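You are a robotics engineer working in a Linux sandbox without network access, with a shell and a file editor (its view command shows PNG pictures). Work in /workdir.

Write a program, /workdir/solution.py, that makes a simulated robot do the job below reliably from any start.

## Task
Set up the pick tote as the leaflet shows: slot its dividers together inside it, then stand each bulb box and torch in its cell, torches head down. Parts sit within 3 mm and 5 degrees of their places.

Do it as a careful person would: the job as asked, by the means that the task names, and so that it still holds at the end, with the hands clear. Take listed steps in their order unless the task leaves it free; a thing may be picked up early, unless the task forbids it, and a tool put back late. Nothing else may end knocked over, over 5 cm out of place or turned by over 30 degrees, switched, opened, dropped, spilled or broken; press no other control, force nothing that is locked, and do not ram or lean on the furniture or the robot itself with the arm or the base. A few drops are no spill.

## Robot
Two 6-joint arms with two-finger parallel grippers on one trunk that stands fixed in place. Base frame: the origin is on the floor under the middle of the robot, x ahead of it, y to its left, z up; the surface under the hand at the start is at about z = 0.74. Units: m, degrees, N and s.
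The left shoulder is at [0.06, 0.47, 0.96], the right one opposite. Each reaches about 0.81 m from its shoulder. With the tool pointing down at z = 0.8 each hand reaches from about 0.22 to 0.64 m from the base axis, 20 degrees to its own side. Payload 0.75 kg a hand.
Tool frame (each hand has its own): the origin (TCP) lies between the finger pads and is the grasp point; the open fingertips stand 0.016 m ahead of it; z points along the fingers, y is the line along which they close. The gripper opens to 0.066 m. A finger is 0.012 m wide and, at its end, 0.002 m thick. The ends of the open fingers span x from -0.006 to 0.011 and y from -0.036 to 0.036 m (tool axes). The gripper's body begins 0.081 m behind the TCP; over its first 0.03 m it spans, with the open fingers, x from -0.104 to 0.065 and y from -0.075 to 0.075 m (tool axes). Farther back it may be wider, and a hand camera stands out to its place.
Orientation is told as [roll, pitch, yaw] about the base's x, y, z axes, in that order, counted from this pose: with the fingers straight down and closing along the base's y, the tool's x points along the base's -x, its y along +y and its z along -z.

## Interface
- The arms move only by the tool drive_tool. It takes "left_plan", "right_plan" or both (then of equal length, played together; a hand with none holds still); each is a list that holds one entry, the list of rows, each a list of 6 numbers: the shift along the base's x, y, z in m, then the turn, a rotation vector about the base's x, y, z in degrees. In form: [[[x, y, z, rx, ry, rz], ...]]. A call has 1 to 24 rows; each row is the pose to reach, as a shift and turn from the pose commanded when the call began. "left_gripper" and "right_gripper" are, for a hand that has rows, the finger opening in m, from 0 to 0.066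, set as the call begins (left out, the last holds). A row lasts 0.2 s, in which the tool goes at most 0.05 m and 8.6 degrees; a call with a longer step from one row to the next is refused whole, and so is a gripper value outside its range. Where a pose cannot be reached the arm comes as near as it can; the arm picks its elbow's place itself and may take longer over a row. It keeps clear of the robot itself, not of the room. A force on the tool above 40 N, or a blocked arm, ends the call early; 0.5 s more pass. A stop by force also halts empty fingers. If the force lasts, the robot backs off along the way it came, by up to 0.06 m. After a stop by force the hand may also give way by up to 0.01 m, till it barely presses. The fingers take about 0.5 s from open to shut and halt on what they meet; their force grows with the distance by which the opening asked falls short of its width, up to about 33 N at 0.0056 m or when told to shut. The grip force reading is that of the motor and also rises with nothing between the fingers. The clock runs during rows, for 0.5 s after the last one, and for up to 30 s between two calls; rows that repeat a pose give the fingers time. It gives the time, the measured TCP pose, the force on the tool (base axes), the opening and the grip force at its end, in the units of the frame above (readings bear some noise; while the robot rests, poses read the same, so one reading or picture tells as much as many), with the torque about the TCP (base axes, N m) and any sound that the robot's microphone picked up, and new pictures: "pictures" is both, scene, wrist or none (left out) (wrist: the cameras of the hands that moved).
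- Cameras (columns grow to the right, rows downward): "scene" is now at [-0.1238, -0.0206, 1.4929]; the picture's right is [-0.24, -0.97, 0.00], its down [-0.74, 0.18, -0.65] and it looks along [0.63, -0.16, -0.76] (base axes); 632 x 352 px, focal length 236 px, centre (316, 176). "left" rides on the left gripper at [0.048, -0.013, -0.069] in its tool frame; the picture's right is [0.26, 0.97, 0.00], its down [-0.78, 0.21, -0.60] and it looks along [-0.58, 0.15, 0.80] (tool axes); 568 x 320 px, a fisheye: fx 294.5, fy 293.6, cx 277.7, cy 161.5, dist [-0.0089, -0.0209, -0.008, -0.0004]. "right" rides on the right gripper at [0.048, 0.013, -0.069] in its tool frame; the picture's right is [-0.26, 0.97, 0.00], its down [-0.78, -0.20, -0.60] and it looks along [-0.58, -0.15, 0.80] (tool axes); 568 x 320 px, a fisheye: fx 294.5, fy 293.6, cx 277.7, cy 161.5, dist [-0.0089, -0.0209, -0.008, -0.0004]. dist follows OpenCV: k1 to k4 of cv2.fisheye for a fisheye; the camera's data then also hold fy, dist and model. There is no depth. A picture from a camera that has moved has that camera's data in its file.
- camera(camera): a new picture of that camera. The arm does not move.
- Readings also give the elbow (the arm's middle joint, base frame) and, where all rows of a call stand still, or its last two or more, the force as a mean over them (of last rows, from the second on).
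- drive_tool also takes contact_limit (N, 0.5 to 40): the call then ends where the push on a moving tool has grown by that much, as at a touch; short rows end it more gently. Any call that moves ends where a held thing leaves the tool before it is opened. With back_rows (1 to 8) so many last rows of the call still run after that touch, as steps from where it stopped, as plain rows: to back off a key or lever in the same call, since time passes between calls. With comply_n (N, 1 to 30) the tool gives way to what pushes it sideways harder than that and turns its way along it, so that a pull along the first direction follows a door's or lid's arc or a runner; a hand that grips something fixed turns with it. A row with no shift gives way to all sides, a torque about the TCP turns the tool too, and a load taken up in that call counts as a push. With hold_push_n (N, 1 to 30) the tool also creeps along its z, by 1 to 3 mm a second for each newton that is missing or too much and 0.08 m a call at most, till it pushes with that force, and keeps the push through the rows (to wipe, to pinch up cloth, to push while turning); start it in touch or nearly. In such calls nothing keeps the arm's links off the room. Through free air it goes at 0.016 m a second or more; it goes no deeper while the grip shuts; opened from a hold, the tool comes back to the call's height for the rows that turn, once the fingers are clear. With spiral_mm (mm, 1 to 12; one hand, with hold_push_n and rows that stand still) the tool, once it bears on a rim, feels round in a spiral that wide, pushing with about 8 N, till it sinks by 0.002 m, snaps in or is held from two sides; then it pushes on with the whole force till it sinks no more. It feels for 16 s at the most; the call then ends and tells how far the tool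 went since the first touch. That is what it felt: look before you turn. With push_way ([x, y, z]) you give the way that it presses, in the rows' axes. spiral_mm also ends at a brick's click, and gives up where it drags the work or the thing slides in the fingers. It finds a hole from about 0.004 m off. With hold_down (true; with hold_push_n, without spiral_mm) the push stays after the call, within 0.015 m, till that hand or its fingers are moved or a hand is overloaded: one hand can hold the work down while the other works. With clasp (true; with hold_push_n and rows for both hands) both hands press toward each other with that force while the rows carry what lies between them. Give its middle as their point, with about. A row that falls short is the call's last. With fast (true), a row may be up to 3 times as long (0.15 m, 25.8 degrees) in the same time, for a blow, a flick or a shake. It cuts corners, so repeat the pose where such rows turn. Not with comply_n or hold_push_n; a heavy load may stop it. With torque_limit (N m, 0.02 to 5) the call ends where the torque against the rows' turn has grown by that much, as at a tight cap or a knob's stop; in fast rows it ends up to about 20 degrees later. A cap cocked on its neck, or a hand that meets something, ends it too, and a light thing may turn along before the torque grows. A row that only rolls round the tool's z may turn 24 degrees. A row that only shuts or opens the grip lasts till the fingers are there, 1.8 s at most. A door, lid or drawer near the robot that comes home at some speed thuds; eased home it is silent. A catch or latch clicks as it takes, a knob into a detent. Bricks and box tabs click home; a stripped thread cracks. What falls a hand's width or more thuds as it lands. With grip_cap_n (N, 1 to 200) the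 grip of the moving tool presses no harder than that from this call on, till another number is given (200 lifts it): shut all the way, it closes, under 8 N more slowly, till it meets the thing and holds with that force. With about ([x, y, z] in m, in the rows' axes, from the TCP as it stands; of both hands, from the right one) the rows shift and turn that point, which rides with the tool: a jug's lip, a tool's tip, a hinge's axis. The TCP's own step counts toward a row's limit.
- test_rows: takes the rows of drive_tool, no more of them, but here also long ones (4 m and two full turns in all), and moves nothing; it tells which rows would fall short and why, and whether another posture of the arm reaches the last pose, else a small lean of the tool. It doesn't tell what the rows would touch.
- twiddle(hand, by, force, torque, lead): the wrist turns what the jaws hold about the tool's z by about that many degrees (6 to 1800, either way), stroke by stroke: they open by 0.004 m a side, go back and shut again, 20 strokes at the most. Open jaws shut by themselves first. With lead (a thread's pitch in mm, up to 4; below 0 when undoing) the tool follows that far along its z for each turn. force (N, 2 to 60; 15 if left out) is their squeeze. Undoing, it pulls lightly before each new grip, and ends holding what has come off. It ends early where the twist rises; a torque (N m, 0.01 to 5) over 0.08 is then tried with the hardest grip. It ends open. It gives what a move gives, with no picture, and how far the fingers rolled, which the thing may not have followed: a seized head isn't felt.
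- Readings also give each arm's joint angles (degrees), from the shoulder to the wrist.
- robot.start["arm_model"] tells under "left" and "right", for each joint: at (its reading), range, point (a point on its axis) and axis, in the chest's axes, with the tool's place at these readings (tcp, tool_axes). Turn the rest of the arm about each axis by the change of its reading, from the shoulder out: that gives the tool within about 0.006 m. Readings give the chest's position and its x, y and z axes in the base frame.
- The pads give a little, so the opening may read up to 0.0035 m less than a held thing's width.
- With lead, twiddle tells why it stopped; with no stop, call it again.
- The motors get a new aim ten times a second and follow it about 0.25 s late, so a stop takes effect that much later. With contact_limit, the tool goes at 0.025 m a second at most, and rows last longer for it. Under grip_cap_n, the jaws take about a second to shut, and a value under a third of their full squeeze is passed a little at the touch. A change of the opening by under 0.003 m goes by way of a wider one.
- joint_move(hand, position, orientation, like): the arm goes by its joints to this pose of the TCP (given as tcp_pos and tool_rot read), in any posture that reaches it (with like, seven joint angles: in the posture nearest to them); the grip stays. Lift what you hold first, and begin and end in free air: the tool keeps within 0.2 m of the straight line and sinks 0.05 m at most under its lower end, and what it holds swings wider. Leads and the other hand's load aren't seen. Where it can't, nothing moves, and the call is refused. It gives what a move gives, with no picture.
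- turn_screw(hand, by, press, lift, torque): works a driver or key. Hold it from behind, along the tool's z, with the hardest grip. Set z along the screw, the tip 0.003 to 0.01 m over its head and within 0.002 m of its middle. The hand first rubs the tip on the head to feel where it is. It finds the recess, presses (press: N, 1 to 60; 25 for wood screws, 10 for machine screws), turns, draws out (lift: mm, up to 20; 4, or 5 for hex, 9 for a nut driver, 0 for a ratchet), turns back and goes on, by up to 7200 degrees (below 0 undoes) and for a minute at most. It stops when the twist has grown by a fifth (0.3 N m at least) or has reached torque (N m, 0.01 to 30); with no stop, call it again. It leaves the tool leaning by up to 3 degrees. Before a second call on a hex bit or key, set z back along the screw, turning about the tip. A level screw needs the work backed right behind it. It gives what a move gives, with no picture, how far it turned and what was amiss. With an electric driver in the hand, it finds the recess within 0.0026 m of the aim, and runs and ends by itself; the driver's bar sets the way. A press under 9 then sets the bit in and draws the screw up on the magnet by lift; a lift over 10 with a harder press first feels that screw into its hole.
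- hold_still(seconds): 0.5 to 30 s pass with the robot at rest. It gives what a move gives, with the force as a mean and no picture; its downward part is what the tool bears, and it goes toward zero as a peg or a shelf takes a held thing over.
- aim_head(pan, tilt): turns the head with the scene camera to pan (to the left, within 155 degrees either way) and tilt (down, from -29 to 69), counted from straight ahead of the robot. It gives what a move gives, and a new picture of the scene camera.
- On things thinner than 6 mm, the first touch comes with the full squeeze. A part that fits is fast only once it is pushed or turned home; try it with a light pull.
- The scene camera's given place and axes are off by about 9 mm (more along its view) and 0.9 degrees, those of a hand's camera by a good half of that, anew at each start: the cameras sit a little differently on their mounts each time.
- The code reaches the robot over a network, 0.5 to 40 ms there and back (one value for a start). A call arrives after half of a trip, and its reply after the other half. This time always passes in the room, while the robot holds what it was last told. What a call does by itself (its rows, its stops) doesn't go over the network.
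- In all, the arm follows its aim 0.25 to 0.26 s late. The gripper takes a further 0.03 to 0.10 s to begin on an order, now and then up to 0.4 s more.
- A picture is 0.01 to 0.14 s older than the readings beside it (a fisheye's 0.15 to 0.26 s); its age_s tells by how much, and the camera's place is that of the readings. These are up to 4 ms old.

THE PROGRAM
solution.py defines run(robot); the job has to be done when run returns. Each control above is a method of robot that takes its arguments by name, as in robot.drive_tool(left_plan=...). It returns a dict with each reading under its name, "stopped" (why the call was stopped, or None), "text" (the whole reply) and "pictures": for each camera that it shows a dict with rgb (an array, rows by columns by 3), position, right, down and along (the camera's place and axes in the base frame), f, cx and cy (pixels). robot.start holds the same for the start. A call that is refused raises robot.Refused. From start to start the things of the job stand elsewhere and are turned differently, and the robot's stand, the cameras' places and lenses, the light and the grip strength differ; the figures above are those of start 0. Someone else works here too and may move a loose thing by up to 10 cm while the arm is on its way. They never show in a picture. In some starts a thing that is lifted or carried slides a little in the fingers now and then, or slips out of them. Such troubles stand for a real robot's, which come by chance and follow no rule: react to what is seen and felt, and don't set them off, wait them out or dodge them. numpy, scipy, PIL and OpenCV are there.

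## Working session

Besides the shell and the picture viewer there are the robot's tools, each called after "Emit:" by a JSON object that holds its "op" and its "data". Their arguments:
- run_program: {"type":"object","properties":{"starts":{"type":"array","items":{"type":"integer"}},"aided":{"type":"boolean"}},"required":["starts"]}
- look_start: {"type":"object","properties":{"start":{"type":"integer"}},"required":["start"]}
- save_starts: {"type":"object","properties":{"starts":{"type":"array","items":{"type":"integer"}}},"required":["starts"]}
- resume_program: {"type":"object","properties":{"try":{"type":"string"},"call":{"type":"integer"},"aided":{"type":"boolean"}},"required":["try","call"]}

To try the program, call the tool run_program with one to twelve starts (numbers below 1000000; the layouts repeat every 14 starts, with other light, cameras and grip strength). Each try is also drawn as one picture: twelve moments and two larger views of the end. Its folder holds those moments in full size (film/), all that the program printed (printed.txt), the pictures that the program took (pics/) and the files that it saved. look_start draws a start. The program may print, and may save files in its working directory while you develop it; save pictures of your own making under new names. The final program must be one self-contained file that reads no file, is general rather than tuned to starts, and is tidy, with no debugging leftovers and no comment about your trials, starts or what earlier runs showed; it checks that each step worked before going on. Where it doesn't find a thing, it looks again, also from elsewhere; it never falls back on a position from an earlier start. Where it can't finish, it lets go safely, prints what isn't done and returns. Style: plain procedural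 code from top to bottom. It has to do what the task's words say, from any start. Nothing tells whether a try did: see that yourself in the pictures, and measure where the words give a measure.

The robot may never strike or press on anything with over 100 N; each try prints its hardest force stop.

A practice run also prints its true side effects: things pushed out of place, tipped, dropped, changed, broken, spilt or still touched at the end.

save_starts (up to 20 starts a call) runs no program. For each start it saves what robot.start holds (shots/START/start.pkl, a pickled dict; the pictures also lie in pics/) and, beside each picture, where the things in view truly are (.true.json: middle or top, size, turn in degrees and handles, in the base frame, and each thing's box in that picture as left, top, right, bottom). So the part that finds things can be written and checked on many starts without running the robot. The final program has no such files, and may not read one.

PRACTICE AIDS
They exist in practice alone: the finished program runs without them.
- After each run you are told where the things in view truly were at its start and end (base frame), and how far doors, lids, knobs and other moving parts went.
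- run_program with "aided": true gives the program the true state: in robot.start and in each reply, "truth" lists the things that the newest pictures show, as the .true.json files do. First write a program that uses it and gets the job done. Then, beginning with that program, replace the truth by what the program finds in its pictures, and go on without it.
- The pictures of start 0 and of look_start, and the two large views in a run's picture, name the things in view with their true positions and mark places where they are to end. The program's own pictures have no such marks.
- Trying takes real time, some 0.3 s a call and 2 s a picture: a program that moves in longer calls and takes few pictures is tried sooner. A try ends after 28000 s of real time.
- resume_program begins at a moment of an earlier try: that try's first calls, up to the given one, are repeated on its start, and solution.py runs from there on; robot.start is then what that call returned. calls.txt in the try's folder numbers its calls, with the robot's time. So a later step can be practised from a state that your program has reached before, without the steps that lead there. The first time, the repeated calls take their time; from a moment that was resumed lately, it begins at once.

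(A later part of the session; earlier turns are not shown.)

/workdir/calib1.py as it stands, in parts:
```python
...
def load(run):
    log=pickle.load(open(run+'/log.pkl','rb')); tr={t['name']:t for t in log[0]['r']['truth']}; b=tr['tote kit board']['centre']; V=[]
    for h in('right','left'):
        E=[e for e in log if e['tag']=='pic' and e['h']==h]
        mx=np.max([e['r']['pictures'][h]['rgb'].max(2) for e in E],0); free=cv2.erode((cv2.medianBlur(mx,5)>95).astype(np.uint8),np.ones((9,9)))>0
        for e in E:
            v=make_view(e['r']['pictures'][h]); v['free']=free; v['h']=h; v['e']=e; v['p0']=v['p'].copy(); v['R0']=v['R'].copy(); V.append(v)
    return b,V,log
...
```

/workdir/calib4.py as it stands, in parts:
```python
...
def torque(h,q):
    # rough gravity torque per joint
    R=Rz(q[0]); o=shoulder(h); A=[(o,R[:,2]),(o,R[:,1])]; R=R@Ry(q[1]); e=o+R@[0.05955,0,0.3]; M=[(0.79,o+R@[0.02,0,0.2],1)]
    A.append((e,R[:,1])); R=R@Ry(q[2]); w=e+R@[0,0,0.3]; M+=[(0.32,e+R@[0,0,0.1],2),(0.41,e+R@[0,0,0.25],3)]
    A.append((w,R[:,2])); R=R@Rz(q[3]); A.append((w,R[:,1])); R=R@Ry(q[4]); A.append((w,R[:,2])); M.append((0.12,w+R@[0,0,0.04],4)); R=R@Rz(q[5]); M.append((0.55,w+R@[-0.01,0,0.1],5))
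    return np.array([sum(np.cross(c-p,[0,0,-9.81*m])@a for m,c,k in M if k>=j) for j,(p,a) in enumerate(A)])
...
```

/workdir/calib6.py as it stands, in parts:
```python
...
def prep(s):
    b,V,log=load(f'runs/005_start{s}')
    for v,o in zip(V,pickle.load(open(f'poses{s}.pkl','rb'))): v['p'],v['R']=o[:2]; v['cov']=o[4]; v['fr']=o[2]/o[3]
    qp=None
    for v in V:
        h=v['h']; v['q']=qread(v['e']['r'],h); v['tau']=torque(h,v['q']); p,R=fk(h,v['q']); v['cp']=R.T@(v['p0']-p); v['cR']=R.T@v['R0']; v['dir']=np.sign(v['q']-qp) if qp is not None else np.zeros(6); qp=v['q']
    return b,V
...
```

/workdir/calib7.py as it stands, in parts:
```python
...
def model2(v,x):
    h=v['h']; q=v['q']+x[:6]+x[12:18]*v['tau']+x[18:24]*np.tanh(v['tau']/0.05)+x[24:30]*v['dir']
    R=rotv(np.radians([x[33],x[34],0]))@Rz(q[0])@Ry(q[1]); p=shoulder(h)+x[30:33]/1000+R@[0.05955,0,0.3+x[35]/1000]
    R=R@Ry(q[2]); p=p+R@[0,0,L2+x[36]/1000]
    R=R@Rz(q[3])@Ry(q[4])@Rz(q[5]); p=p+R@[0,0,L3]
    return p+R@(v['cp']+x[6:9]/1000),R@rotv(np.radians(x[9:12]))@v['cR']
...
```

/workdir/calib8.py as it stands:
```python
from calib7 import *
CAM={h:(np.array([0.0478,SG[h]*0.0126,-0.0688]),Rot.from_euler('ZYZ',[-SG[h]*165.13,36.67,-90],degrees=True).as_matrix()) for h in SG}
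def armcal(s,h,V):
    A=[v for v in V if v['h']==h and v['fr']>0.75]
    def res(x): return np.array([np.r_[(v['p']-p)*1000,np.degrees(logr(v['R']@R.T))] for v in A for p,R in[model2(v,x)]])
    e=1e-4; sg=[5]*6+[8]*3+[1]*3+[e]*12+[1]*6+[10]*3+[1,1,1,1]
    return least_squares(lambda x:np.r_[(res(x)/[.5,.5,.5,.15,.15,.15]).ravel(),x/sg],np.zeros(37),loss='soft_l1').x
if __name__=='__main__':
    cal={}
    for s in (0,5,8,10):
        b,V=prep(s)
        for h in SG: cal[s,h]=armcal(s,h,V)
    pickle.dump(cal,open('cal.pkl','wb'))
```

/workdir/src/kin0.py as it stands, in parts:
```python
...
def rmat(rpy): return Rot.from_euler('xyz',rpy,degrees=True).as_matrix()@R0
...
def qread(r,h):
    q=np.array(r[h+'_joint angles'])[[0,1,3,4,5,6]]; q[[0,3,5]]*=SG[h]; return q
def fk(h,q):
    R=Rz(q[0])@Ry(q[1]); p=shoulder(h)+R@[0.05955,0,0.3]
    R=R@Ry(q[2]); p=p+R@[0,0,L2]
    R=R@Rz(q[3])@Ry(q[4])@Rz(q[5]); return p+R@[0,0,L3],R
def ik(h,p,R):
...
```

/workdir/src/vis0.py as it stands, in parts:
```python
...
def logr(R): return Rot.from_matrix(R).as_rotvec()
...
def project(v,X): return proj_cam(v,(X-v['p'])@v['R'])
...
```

View /workdir/view/a.png

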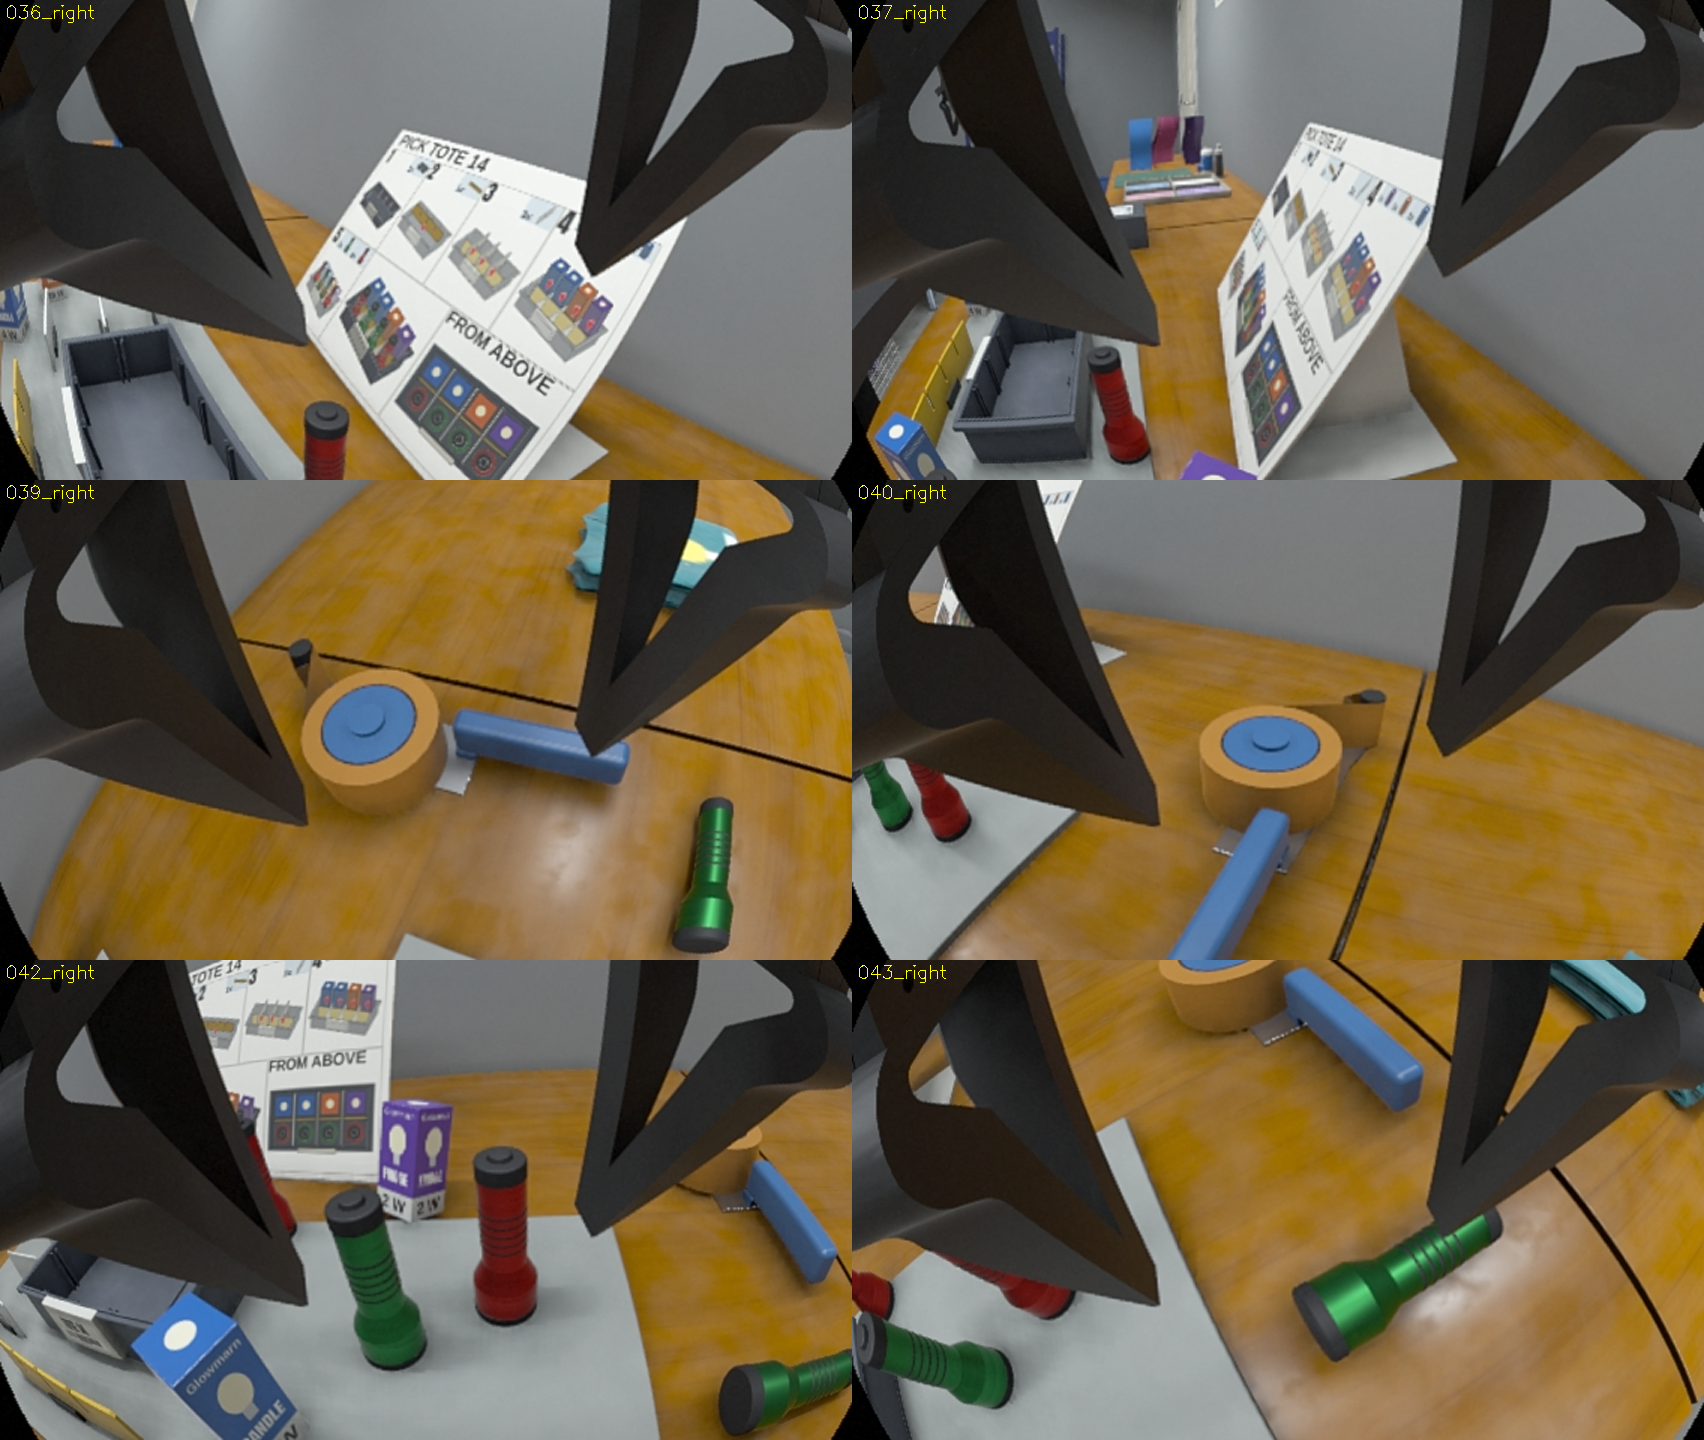

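View /workdir/view/b.png

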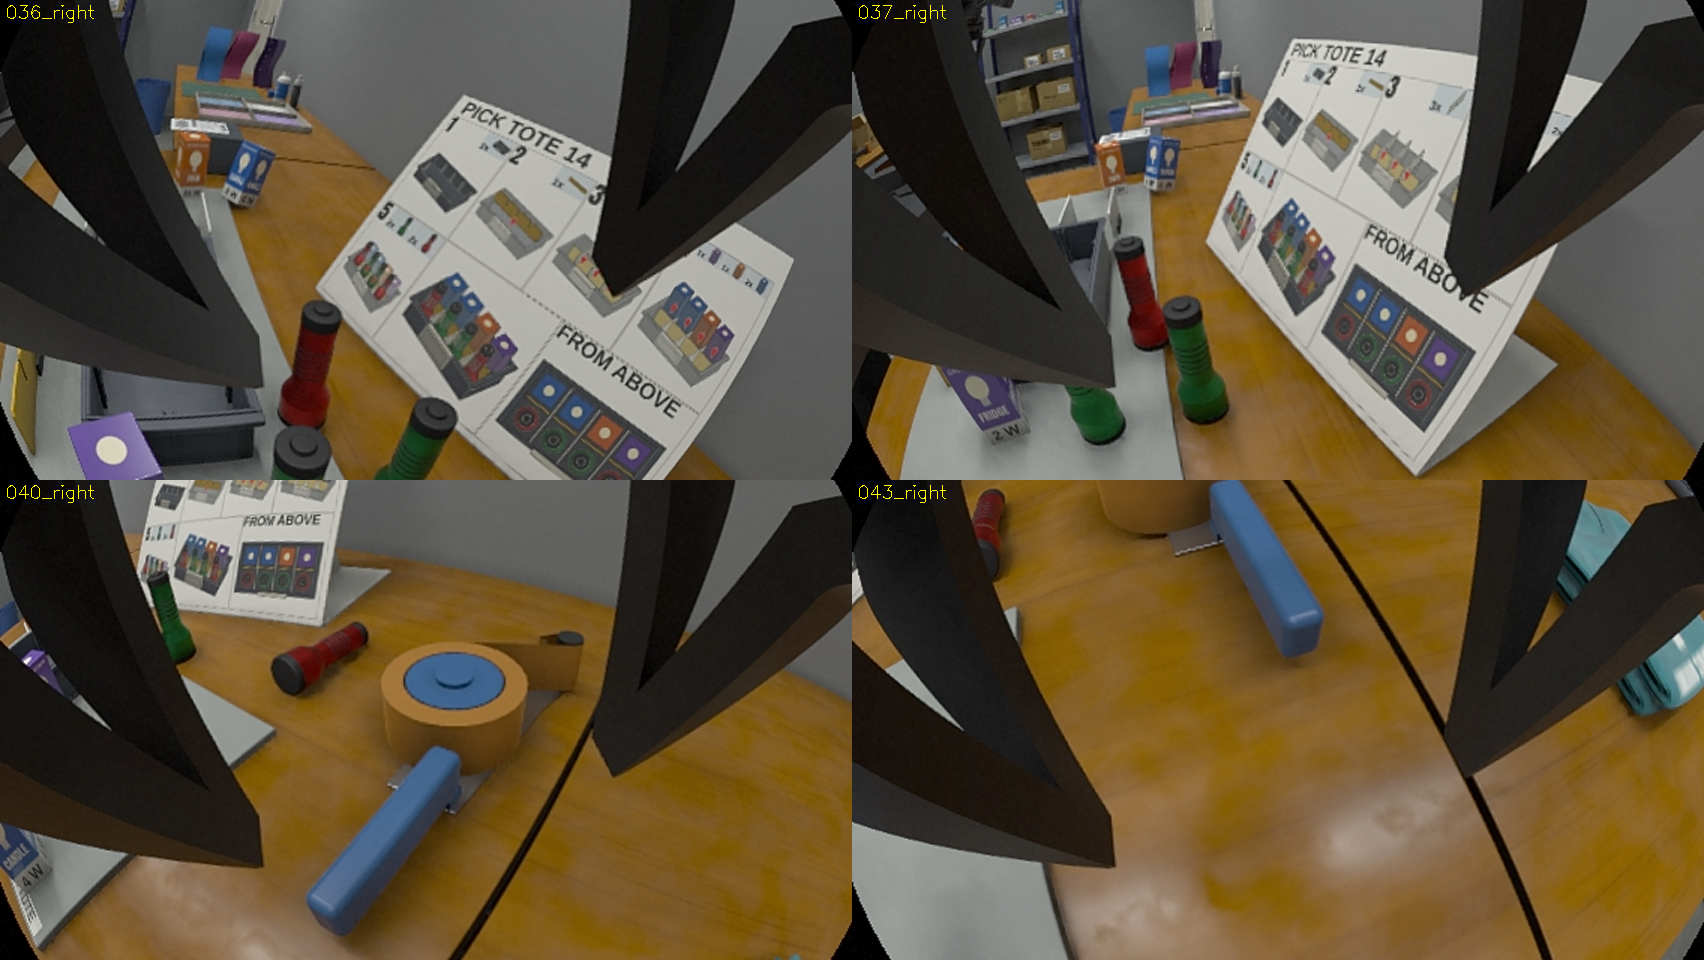

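```bash
cd /workdir; cat > t_div.py <<'E'
from calib10 import *
import json
ims=[]
C=[]
for s in (0,5,8,10):
    b,V=prep(s)
    for v in V:
        for nm,X in [('L-',[b[0]-.1,b[1]-.1115,.765]),('L+',[b[0]-.1,b[1]+.1115,.765]),('S',[b[0]-.06,b[1]+.205,.765]),('rib',[b[0]+.025+.055,b[1],.80]),('ribE',[b[0]+.025,b[1]+.112,.80])]:
            X=np.array(X); uv=project(v,X); d=X-v['p']; D=np.linalg.norm(d)
            if 45<uv[0]<520 and 45<uv[1]<275 and v['free'][int(uv[1]),int(uv[0])] and v['fr']>.8:
                C.append((nm,abs(d[1 if nm=='ribE' else 0])/D/D,v,uv,D))
for nm in ('L-','L+','S','rib','ribE'):
    c=sorted([c for c in C if c[0]==nm],key=lambda c:-c[1])[:2]
    for _,_,v,uv,D in c:
        im=cv2.getRectSubPix(v['rgb'],(110,110),tuple(map(float,uv))); im=(255*(im/255)**0.6).astype(np.uint8)[::-1,::-1,::-1]
        ims.append(cv2.resize(im,(360,360),interpolation=cv2.INTER_CUBIC))
while len(ims)<10: ims.append(ims[0]*0)
cv2.imwrite('view/a.png',np.vstack([np.hstack(ims[:5]),np.hstack(ims[5:])]))
E
python3 t_div.py; cat runs/004_start0/solution.py | tail -30; head -70 runs/004_start0/printed.txt
```

```text
    def note(s,tag,h,**k):
        s.log.append(dict(tag=tag,h=h,qc=s.q[h].copy(),r=s.st,**k))
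    def rows(s,h,qs,tag='m',**k):
        p0,Rr=s.cmd[h]; rows=[]
        for q in qs:
            p,R=fk(h,q); rows.append([float(v) for v in np.r_[p-p0,Rot.from_matrix(R@Rr.T).as_rotvec(degrees=True)]])
        s.st=s.r.drive_tool(**{h+'_plan':[rows]},**k); s.cmd[h]=(p,R); s.q[h]=np.array(q); s.note(tag,h)
        if s.st['stopped']: print('STOP',s.st['stopped'])
        return s.st
    def moveq(s,h,q,hold=0,tag='m',v=0.035,**k):
        q0=s.q[h]; n=1
        while True:
            P=[fk(h,q0+(q-q0)*i/n) for i in range(n+1)]
            if all(np.linalg.norm(a[0]-b[0])<v and Rot.from_matrix(a[1]@b[1].T).magnitude()<0.14 for a,b in zip(P,P[1:])): break
            n+=1
        qs=[q0+(q-q0)*i/n for i in range(1,n+1)]+[q]*hold
        while len(qs)>24: s.rows(h,qs[:24]); qs=qs[24:]
        return s.rows(h,qs,tag,**k)
    def move(s,h,p,rpy,**k): return s.moveq(h,ik(h,p,rmat(rpy)),**k)
    def save(s): pickle.dump(s.log,open('log.pkl','wb'))
def run(robot):
    d=Drv(robot)
    d.home('left',[0.3,0.35,1.0],[0,0,0]); d.home('right',[0.3,-0.35,1.0],[0,0,0])
    for h,p,rpy in [('right',[0.3,-0.35,1.0],[0,0,0]),('right',[0.47,-0.05,0.95],[15,-15,30]),('left',[0.45,0.12,0.95],[-20,0,-90])]:
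        d.move(h,p,rpy); q=d.q[h].copy()
        seq=list(np.arange(0.25,2.6,0.25))+list(np.arange(2.25,-2.6,-0.25))+list(np.arange(-2.25,0.1,0.25))
        for a in seq: d.rows(h,[q+a],tag='hy')
        for i in range(3): d.st=robot.hold_still(seconds=2); d.note('hold',h)
        d.move(h,[0.3,-SG[h]*0.35,1.0],[0,0,0])
    d.save()
```

View /workdir/view/a.png

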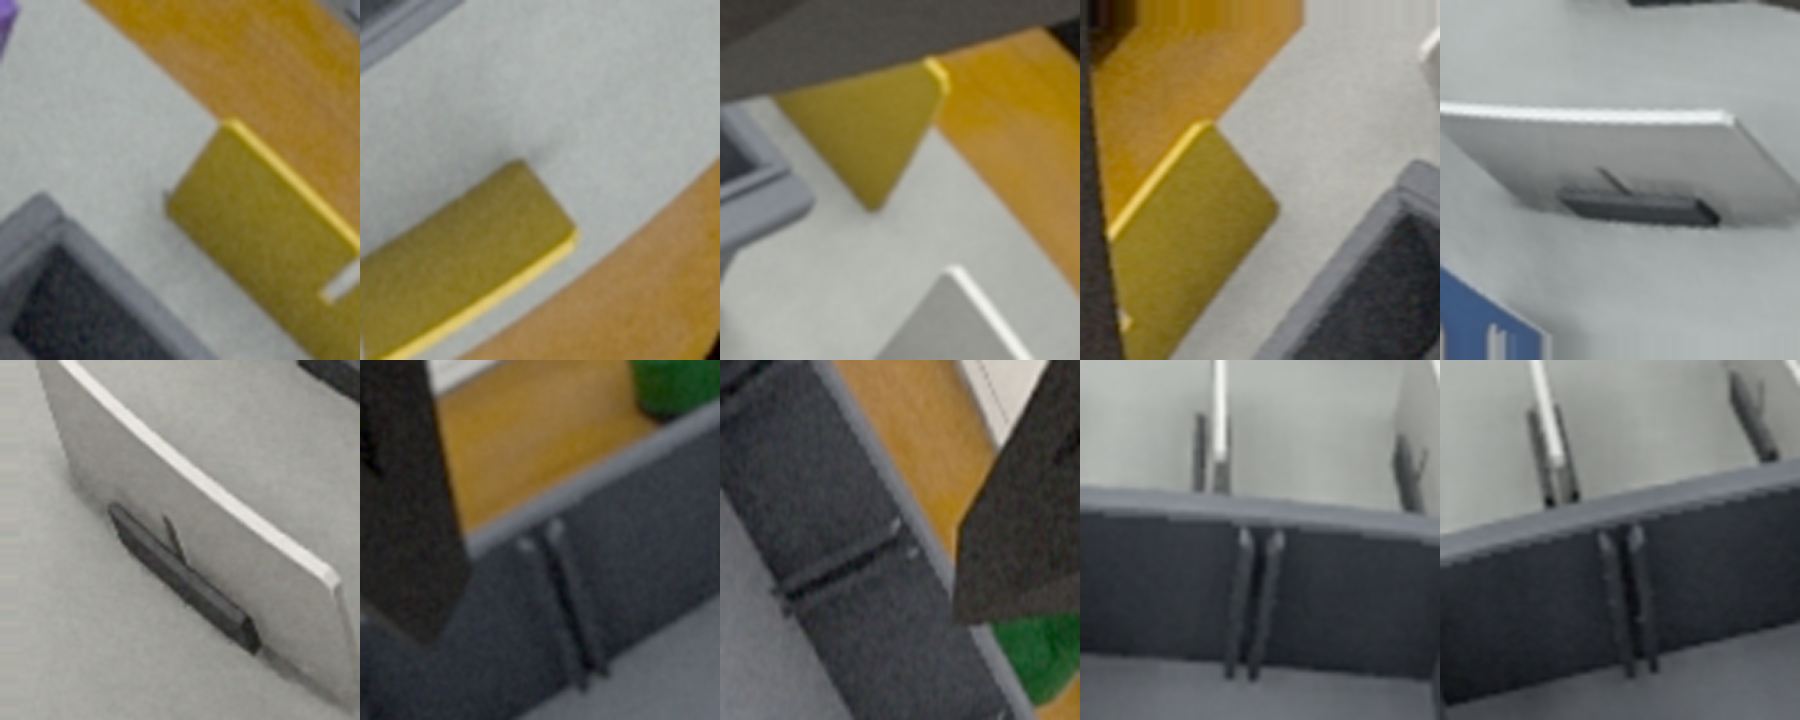

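```bash
cd /workdir; cat > t_hy.py <<'E'
import sys; sys.path.insert(0,'src')
from kin0 import *
np.set_printoptions(precision=2,suppress=True,linewidth=170)
log=pickle.load(open('runs/004_start0/log.pkl','rb'))
E=[e for e in log if e['tag'] in('hy','hold')]
for e in E[43:86]:
    q=qread(e['r'],e['h']); print(e['tag'],e['qc']-E[43]['qc'],q-E[43]['qc'],q-e['qc'])
print(E[43]['qc'])
print(E[0]['r']['text'])
E
python3 t_hy.py
```

```text
hy [0. 0. 0. 0. 0. 0.] [-0.49  0.63  0.89 -0.32  0.31 -0.1 ] [-0.49  0.63  0.89 -0.32  0.31 -0.1 ]
hy [0.25 0.25 0.25 0.25 0.25 0.25] [-0.09  0.93  0.89 -0.12  0.51 -0.1 ] [-0.34  0.68  0.64 -0.37  0.26 -0.35]
hy [0.5 0.5 0.5 0.5 0.5 0.5] [0.11 0.93 0.99 0.08 0.41 0.1 ] [-0.39  0.43  0.49 -0.42 -0.09 -0.4 ]
hy [0.75 0.75 0.75 0.75 0.75 0.75] [0.41 1.13 1.29 0.38 0.51 0.3 ] [-0.34  0.38  0.54 -0.37 -0.24 -0.45]
hy [1. 1. 1. 1. 1. 1.] [0.61 1.43 1.49 0.78 1.01 0.7 ] [-0.39  0.43  0.49 -0.22  0.01 -0.3 ]
hy [1.25 1.25 1.25 1.25 1.25 1.25] [1.01 1.63 1.89 0.78 1.01 1.2 ] [-0.24  0.38  0.64 -0.47 -0.24 -0.05]
hy [1.5 1.5 1.5 1.5 1.5 1.5] [1.11 1.73 2.19 1.08 1.21 1.3 ] [-0.39  0.23  0.69 -0.42 -0.29 -0.2 ]
hy [1.75 1.75 1.75 1.75 1.75 1.75] [1.41 2.33 2.19 1.48 1.81 1.5 ] [-0.34  0.58  0.44 -0.27  0.06 -0.25]
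hy [2. 2. 2. 2. 2. 2.] [1.71 2.43 2.29 1.58 1.91 1.8 ] [-0.29  0.43  0.29 -0.42 -0.09 -0.2 ]
hy [2.25 2.25 2.25 2.25 2.25 2.25] [1.81 2.63 2.59 1.88 2.01 2.  ] [-0.44  0.38  0.34 -0.37 -0.24 -0.25]
hy [2. 2. 2. 2. 2. 2.] [1.81 2.83 2.59 1.88 2.21 2.  ] [-0.19  0.83  0.59 -0.12  0.21  0.  ]
hy [1.75 1.75 1.75 1.75 1.75 1.75] [1.91 2.83 2.59 1.68 1.71 2.  ] [ 0.16  1.08  0.84 -0.07 -0.04  0.25]
hy [1.5 1.5 1.5 1.5 1.5 1.5] [1.91 2.83 2.39 1.38 1.81 2.  ] [ 0.41  1.33  0.89 -0.12  0.31  0.5 ]
hy [1.25 1.25 1.25 1.25 1.25 1.25] [1.61 2.83 1.99 1.08 1.61 1.7 ] [ 0.36  1.58  0.74 -0.17  0.36  0.45]
hy [1. 1. 1. 1. 1. 1.] [1.41 2.83 1.49 0.78 1.51 1.3 ] [ 0.41  1.83  0.49 -0.22  0.51  0.3 ]
hy [0.75 0.75 0.75 0.75 0.75 0.75] [1.21 2.83 1.29 0.48 1.31 1.1 ] [ 0.46  2.08  0.54 -0.27  0.56  0.35]
hy [0.5 0.5 0.5 0.5 0.5 0.5] [0.81 2.73 1.09 0.58 0.81 0.7 ] [0.31 2.23 0.59 0.08 0.31 0.2 ]
hy [0.25 0.25 0.25 0.25 0.25 0.25] [0.61 2.43 1.09 0.28 0.51 0.4 ] [0.36 2.18 0.84 0.03 0.26 0.15]
hy [0. 0. 0. 0. 0. 0.] [ 0.41  2.33  0.69 -0.02  0.51  0.2 ] [ 0.41  2.33  0.69 -0.02  0.51  0.2 ]
hy [-0.25 -0.25 -0.25 -0.25 -0.25 -0.25] [ 0.11  2.03  0.29 -0.52  0.31  0.  ] [ 0.36  2.28  0.54 -0.27  0.56  0.25]
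hy [-0.5 -0.5 -0.5 -0.5 -0.5 -0.5] [-0.09  1.43  0.19 -0.62 -0.39 -0.2 ] [ 0.41  1.93  0.69 -0.12  0.11  0.3 ]
hy [-0.75 -0.75 -0.75 -0.75 -0.75 -0.75] [-0.39  1.33  0.09 -0.82 -0.49 -0.7 ] [ 0.36  2.08  0.84 -0.07  0.26  0.05]
hy [-1. -1. -1. -1. -1. -1.] [-0.59  1.03 -0.01 -1.12 -0.79 -0.8 ] [ 0.41  2.03  0.99 -0.12  0.21  0.2 ]
hy [-1.25 -1.25 -1.25 -1.25 -1.25 -1.25] [-0.89  0.83 -0.31 -1.32 -0.89 -1.1 ] [ 0.36  2.08  0.94 -0.07  0.36  0.15]
hy [-1.5 -1.5 -1.5 -1.5 -1.5 -1.5] [-1.19  0.73 -0.81 -1.62 -0.99 -1.2 ] [ 0.31  2.23  0.69 -0.12  0.51  0.3 ]
hy [-1.75 -1.75 -1.75 -1.75 -1.75 -1.75] [-1.49  0.63 -1.31 -1.62 -0.99 -1.5 ] [0.26 2.38 0.44 0.13 0.76 0.25]
hy [-2. -2. -2. -2. -2. -2.] [-1.59  0.33 -1.31 -2.22 -1.49 -1.8 ] [ 0.41  2.33  0.69 -0.22  0.51  0.2 ]
hy [-2.25 -2.25 -2.25 -2.25 -2.25 -2.25] [-1.89 -0.07 -1.51 -2.52 -1.79 -1.8 ] [ 0.36  2.18  0.74 -0.27  0.46  0.45]
hy [-2.5 -2.5 -2.5 -2.5 -2.5 -2.5] [-2.19 -0.17 -2.01 -2.52 -1.79 -2.3 ] [ 0.31  2.33  0.49 -0.02  0.71  0.2 ]
hy [-2.75 -2.75 -2.75 -2.75 -2.75 -2.75] [-2.49 -0.47 -2.11 -2.72 -2.39 -2.7 ] [0.26 2.28 0.64 0.03 0.36 0.05]
hy [-2.5 -2.5 -2.5 -2.5 -2.5 -2.5] [-2.49 -0.57 -2.11 -2.62 -2.39 -2.7 ] [ 0.01  1.93  0.39 -0.12  0.11 -0.2 ]
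hy [-2.25 -2.25 -2.25 -2.25 -2.25 -2.25] [-2.49 -0.57 -2.21 -2.52 -1.89 -2.7 ] [-0.24  1.68  0.04 -0.27  0.36 -0.45]
hy [-2. -2. -2. -2. -2. -2.] [-2.39 -0.57 -1.91 -2.12 -1.79 -2.6 ] [-0.39  1.43  0.09 -0.12  0.21 -0.6 ]
hy [-1.75 -1.75 -1.75 -1.75 -1.75 -1.75] [-2.09 -0.57 -1.81 -2.12 -1.49 -2.1 ] [-0.34  1.18 -0.06 -0.37  0.26 -0.35]
hy [-1.5 -1.5 -1.5 -1.5 -1.5 -1.5] [-1.79 -0.57 -1.11 -2.02 -1.49 -1.6 ] [-0.29  0.93  0.39 -0.52  0.01 -0.1 ]
hy [-1.25 -1.25 -1.25 -1.25 -1.25 -1.25] [-1.59 -0.57 -1.11 -1.62 -1.19 -1.5 ] [-0.34  0.68  0.14 -0.37  0.06 -0.25]
hy [-1. -1. -1. -1. -1. -1.] [-1.39 -0.57 -0.61 -1.32 -1.19 -1.3 ] [-0.39  0.43  0.39 -0.32 -0.19 -0.3 ]
hy [-0.75 -0.75 -0.75 -0.75 -0.75 -0.75] [-1.19 -0.37 -0.21 -0.82 -0.99 -1.1 ] [-0.44  0.38  0.54 -0.07 -0.24 -0.35]
hy [-0.5 -0.5 -0.5 -0.5 -0.5 -0.5] [-0.89  0.13 -0.21 -0.82  0.01 -1.  ] [-0.39  0.63  0.29 -0.32  0.51 -0.5 ]
hy [-0.25 -0.25 -0.25 -0.25 -0.25 -0.25] [-0.59  0.23 -0.01 -0.72 -0.19 -0.8 ] [-0.34  0.48  0.24 -0.47  0.06 -0.55]
hold [-0.25 -0.25 -0.25 -0.25 -0.25 -0.25] [-0.49  0.43  0.09 -0.52 -0.09 -0.7 ] [-0.24  0.68  0.34 -0.27  0.16 -0.45]
hold [-0.25 -0.25 -0.25 -0.25 -0.25 -0.25] [-0.49  0.43  0.09 -0.52 -0.09 -0.7 ] [-0.24  0.68  0.34 -0.27  0.16 -0.45]
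hold [-0.25 -0.25 -0.25 -0.25 -0.25 -0.25] [-0.49  0.43  0.09 -0.52 -0.09 -0.7 ] [-0.24  0.68  0.34 -0.27  0.16 -0.45]
[41.99 37.07 58.81 12.92 67.69  6.9 ]
time_s: 4.6
left_tcp_pos: [0.2992, 0.3495, 0.9951]
left_tool_rot: [0.4, 1.1, -0.2]
left_contact_force: [4.9, -2.1, 0.6]
left_moment: [-0.01, 0.05, 0.07]
left_grip_width: 0.066
left_gripper_force: 0.1
left_joint angles: [26.6, -15.0, 0.0, 118.5, 0.2, 77.6, 26.3]
left_elbow: [0.042, 0.4789, 1.2649]
right_tcp_pos: [0.2982, -0.3495, 0.9945]
right_tool_rot: [-0.6, 1.3, 0.3]
right_contact_force: [2.4, 1.5, 1.2]
right_moment: [0.0, -0.11, 0.12]
right_grip_width: 0.066
right_gripper_force: 0.0
right_joint angles: [26.8, -14.9, 0.0, 118.6, 0.0, 77.8, 26.5]
right_elbow: [0.0419, -0.479, 1.2649]
right joints allow a turn about the tool's z of: [140.0, -200.0]
chest position: [0.0, -0.0001, 0.96]
chest axes: [[1.0, 0.0, 0.0], [0.0, 1.0, 0.0], [0.0, 0.0, 1.0]]
head pan, tilt: [-13.9, 49.6]
```

```bash
cd /workdir; cat calib4.py | head -30; cat > t_rd.py <<'E'
from calib8 import *
for s in (0,8):
    b,V=prep(s)
    for h in('right','left'):
        A=[v for v in V if v['h']==h and v['fr']>.75]
        D=[]
        for v in A:
            r=v['e']['r']; qa=qread(r,h); qb=ik(h,r[h+'_tcp_pos'],rmat(r[h+'_tool_rot']))
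            R=v['R0']@CAM[h][1].T; qc=ik(h,v['p0']-R@CAM[h][0],R); v['qs']=(qa,qb,qc,(qa+qb+qc)/3)
            D.append(np.r_[(fk(h,qa)[0]-r[h+'_tcp_pos'])*1000,(fk(h,qc)[0]-r[h+'_tcp_pos'])*1000,(fk(h,qc)[0]-fk(h,qa)[0])*1000])
        print(np.std(D,0),np.mean(D,0))
        for k in range(4):
            for v in A: v['q']=v['qs'][k]; v['cp'],v['cR']=CAM[h]
            def res(x): return np.array([np.r_[(v['p']-p)*1000,np.degrees(logr(v['R']@R.T))] for v in A for p,R in[model2(v,x)]])
            e=1e-4; sg=[5]*6+[8]*3+[1]*3+[e]*12+[1]*6+[10]*3+[1,1,1,1]
            x=least_squares(lambda x:np.r_[(res(x)/[.5,.5,.5,.15,.15,.15]).ravel(),x/sg],np.zeros(37),loss='soft_l1').x
            print(s,h,k,res(x).std(0),x[24:30])
print({k:v for k,v in V[0]['e']['r']['pictures']['right'].items() if k!='rgb'})
E
python3 t_rd.py
```

```text
from calib2 import *
def torque(h,q):
    # rough gravity torque per joint
    R=Rz(q[0]); o=shoulder(h); A=[(o,R[:,2]),(o,R[:,1])]; R=R@Ry(q[1]); e=o+R@[0.05955,0,0.3]; M=[(0.79,o+R@[0.02,0,0.2],1)]
    A.append((e,R[:,1])); R=R@Ry(q[2]); w=e+R@[0,0,0.3]; M+=[(0.32,e+R@[0,0,0.1],2),(0.41,e+R@[0,0,0.25],3)]
    A.append((w,R[:,2])); R=R@Rz(q[3]); A.append((w,R[:,1])); R=R@Ry(q[4]); A.append((w,R[:,2])); M.append((0.12,w+R@[0,0,0.04],4)); R=R@Rz(q[5]); M.append((0.55,w+R@[-0.01,0,0.1],5))
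    return np.array([sum(np.cross(c-p,[0,0,-9.81*m])@a for m,c,k in M if k>=j) for j,(p,a) in enumerate(A)])
def model(v,x):
    h=v['h']; q=v['q']
    dq=x[:6]+x[12:18]*v['tau']+x[18:24]*np.tanh(v['tau']/0.05)+x[24:30]*v['dir']
    p,R=fk(h,q+dq); return p+R@(v['cp']+x[6:9]/1000)+x[30:33]/1000,R@rotv(np.radians(x[9:12]))@v['cR']
if __name__=='__main__':
 for s in (0,5,8,10):
    b,V,log=load(f'runs/005_start{s}')
    for v,o in zip(V,pickle.load(open(f'poses{s}.pkl','rb'))): v['p'],v['R']=o[:2]; v['cov']=o[4]
    for h in('right','left'):
        A=[v for v in V if v['h']==h]; qp=None
        for v in A:
            v['q']=qread(v['e']['r'],h); v['tau']=torque(h,v['q']); p,R=fk(h,v['q']); v['cp']=R.T@(v['p0']-p); v['cR']=R.T@v['R0']; v['dir']=np.sign(v['q']-qp) if qp is not None else np.zeros(6); qp=v['q']
        def res(x):
            return np.array([np.r_[(v['p']-p)*1000,np.degrees(logr(v['R']@R.T))] for v in A for p,R in[model(v,x)]])
        for name,sg in [('off',[5]*6+[8]*3+[1]*3+[1e-4]*21),('flex',[5]*6+[8]*3+[1]*3+[2]*6+[1e-4]*15),('all',[5]*6+[8]*3+[1]*3+[2]*6+[1]*12+[1e-4]*3),('base',[5]*6+[8]*3+[1]*3+[2]*6+[1]*12+[5]*3)]:
            x=least_squares(lambda x:np.r_[(res(x)/[1,1,1,.3,.3,.3]).ravel(),x/sg],np.zeros(33)).x
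            print(s,h,name,res(x).std(0))
            if name=='all': print('    off',x[:6],'cam',x[6:12],'\n    flex',x[12:18],'play',x[18:24],'dir',x[24:30])
[0.27 0.28 0.28 0.19 0.22 0.18 0.3  0.32 0.29] [-0.07  0.02  0.15  0.13 -0.32  0.12  0.2  -0.33 -0.03]
0 right 0 [0.56 0.42 0.58 0.12 0.15 0.15] [ 0.01 -0.02 -0.13 -0.24 -0.14 -0.46]
0 right 1 [0.49 0.46 0.51 0.13 0.15 0.15] [ 0.   -0.04 -0.14 -0.22 -0.13 -0.51]
0 right 2 [0.52 0.45 0.52 0.12 0.14 0.15] [ 0.   -0.03 -0.13 -0.23 -0.12 -0.49]
0 right 3 [0.51 0.43 0.52 0.12 0.15 0.15] [ 0.   -0.03 -0.13 -0.23 -0.13 -0.48]
[0.24 0.23 0.31 0.23 0.21 0.12 0.3  0.27 0.29] [ 0.03  0.06  0.1   0.39  0.23 -0.04  0.36  0.17 -0.14]
0 left 0 [0.44 0.37 0.48 0.11 0.14 0.12] [-0.   -0.06 -0.14 -0.19 -0.13 -0.09]
0 left 1 [0.41 0.43 0.45 0.12 0.15 0.11] [-0.01 -0.07 -0.15 -0.19 -0.13 -0.08]
0 left 2 [0.36 0.4  0.41 0.12 0.15 0.11] [-0.   -0.07 -0.15 -0.2  -0.13 -0.08]
0 left 3 [0.39 0.39 0.43 0.11 0.14 0.11] [-0.   -0.06 -0.15 -0.2  -0.13 -0.08]
[0.21 0.24 0.34 0.19 0.2  0.14 0.27 0.23 0.37] [ 0.07 -0.06  0.08 -0.23 -0.59  0.02 -0.3  -0.53 -0.06]
8 right 0 [0.21 0.33 0.39 0.09 0.12 0.09] [ 0.01 -0.01 -0.03 -0.09  0.   -0.49]
8 right 1 [0.17 0.31 0.28 0.08 0.13 0.08] [ 0.   -0.01 -0.04 -0.08 -0.02 -0.48]
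8 right 2 [0.19 0.29 0.25 0.07 0.12 0.07] [ 0.02 -0.01 -0.03 -0.06 -0.01 -0.51]
8 right 3 [0.17 0.29 0.27 0.07 0.12 0.08] [ 0.01 -0.01 -0.03 -0.08 -0.01 -0.49]
[0.28 0.23 0.39 0.2  0.15 0.15 0.26 0.18 0.41] [ 0.    0.04 -0.04  0.39 -0.41 -0.22  0.39 -0.45 -0.18]
8 left 0 [0.47 0.34 0.48 0.08 0.11 0.08] [-0.    0.   -0.07 -0.09 -0.09 -0.06]
8 left 1 [0.41 0.36 0.32 0.09 0.11 0.07] [ 0.    0.01 -0.04 -0.09 -0.08 -0.04]
8 left 2 [0.39 0.32 0.29 0.07 0.11 0.06] [ 0.   -0.   -0.05 -0.09 -0.08 -0.04]
8 left 3 [0.4  0.33 0.34 0.08 0.1  0.07] [ 0.    0.   -0.05 -0.09 -0.08 -0.05]
{'position': array([ 0.49, -0.18,  1.01]), 'right': array([-1.  , -0.09, -0.03]), 'down': array([-0.09,  0.81,  0.58]), 'along': array([-0.03,  0.58, -0.81]), 'f': 294.5, 'cx': 277.7, 'cy': 161.5, 'fy': 293.6, 'dist': array([-0.01, -0.02, -0.01, -0.  ]), 'model': 'fisheye', 'age_s': 0.181}
```

```bash
cd /workdir; cat > t_sv.py <<'E'
from calib8 import *
for j in range(6):
  print('joint',j)
  for s in (0,5,8,10):
    log=pickle.load(open(f'runs/005_start{s}/log.pkl','rb'))
    for h in('right','left'):
        E=[e for e in log if e.get('h')==h and 'qc' in e]; X=[];Y=[]
        for a,b in zip(E,E[1:]):
            d=b['qc'][j]-a['qc'][j]
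            if abs(d)<2.5: continue
            r=b['r']; q=ik(h,r[h+'_tcp_pos'],rmat(r[h+'_tool_rot'])); t=torque(h,q)[j]
            X.append([1,t,np.sign(d),np.sign(d)*abs(t)]); Y.append(q[j]-b['qc'][j])
        X=np.array(X);Y=np.array(Y); x=np.linalg.solve(X.T@X+np.diag([.5,1e-3,1e-3,.01]),X.T@Y); print('  ',s,h,len(Y),x,(Y-X@x).std().round(2),X[:,1].min().round(2),X[:,1].max().round(2))
E
python3 t_sv.py
```

```text
joint 0
   0 right 22 [ 0.05  0.   -0.24  0.  ] 0.14 0.0 0.0
   0 left 23 [ 0.01  0.   -0.04  0.  ] 0.11 0.0 0.0
   5 right 23 [-0.02  0.   -0.16  0.  ] 0.1 0.0 0.0
   5 left 21 [ 0.01  0.   -0.12  0.  ] 0.21 0.0 0.0
   8 right 23 [-0.01  0.   -0.07  0.  ] 0.15 0.0 0.0
   8 left 19 [ 0.05  0.   -0.06  0.  ] 0.13 0.0 0.0
   10 right 21 [ 0.01  0.   -0.02  0.  ] 0.19 0.0 0.0
   10 left 24 [ 0.    0.   -0.18  0.  ] 0.1 0.0 0.0
joint 1
   0 right 23 [ 0.29  0.13 -0.16 -0.08] 0.19 1.43 8.07
   0 left 25 [ 0.06  0.16 -0.53 -0.04] 0.12 1.44 8.75
   5 right 22 [-0.06  0.18 -0.53 -0.03] 0.14 1.42 7.72
   5 left 23 [ 0.03  0.16 -0.58 -0.04] 0.17 1.44 8.71
   8 right 21 [-0.11  0.18 -0.89  0.  ] 0.32 1.47 8.44
   8 left 26 [-0.19  0.19 -0.91  0.01] 0.37 1.45 8.66
   10 right 24 [ 0.04  0.16 -0.26 -0.08] 0.18 1.42 8.62
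   10 left 21 [ 0.18  0.13 -0.35 -0.06] 0.16 1.44 8.62
joint 2
   0 right 23 [-0.09  0.2   0.06 -0.18] 0.33 2.85 3.34
   0 left 27 [-0.01  0.21 -2.28  0.54] 0.25 3.19 3.47
   5 right 23 [-0.08  0.21 -1.24  0.23] 0.21 2.85 3.34
   5 left 25 [-0.07  0.24 -6.13  1.67] 0.37 3.26 3.51
   8 right 24 [ 0.01  0.14  7.76 -2.57] 0.67 3.11 3.46
   8 left 25 [-0.04  0.22 -2.01  0.46] 0.67 3.04 3.48
   10 right 25 [-0.04  0.21  2.48 -0.92] 0.36 3.14 3.43
   10 left 25 [-0.14  0.24  0.49 -0.34] 0.37 3.13 3.38
joint 3
   0 right 26 [-0.1   1.1  -0.07 -0.89] 0.16 -0.17 0.25
   0 left 23 [ 0.06  1.09 -0.05 -0.31] 0.17 -0.31 0.24
   5 right 25 [ 0.09  1.35 -0.1  -0.09] 0.14 -0.15 0.25
   5 left 25 [ 0.02  0.6  -0.06 -0.54] 0.2 -0.32 0.27
   8 right 21 [ 0.02  1.12 -0.15 -0.11] 0.15 -0.3 0.32
   8 left 23 [-0.06  0.82 -0.16 -0.38] 0.17 -0.26 0.27
   10 right 24 [-0.05  0.62 -0.12 -0.42] 0.15 -0.35 0.24
   10 left 24 [ 0.04  1.34 -0.08 -0.41] 0.15 -0.25 0.16
joint 4
   0 right 27 [-0.11  1.35 -0.21  0.65] 0.23 -0.03 0.22
   0 left 26 [-0.15  1.   -0.06 -0.26] 0.21 0.01 0.26
   5 right 25 [-0.04  1.04 -0.16  0.97] 0.19 -0.07 0.22
   5 left 26 [ 0.08 -0.16 -0.25  1.02] 0.26 0.02 0.27
   8 right 23 [ 0.22 -3.97  0.1  -4.54] 0.36 0.02 0.21
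   8 left 23 [ 0.02 -1.06  0.16 -2.81] 0.31 0.01 0.27
   10 right 23 [ 0.06 -0.8  -0.06 -0.88] 0.24 0.02 0.28
   10 left 22 [-0.05  0.37 -0.26  0.33] 0.28 0.03 0.26
joint 5
   0 right 23 [ 0.09  5.58 -0.43  0.43] 0.17 -0.03 0.02
   0 left 18 [ 0.    2.89 -0.34  0.73] 0.21 -0.03 0.03
   5 right 22 [ 0.05  5.43 -0.43 -0.09] 0.23 -0.03 0.02
   5 left 18 [-0.08  7.62 -0.14 -0.73] 0.27 -0.02 0.03
   8 right 18 [-0.16  0.96 -0.25 -0.92] 0.19 -0.02 0.03
   8 left 22 [ 0.09  9.2  -0.33  0.25] 0.17 -0.02 0.03
   10 right 19 [-0.13 -1.59 -0.17 -1.95] 0.25 -0.03 0.03
   10 left 22 [ 0.01  2.46 -0.33 -0.28] 0.22 -0.02 0.02
```

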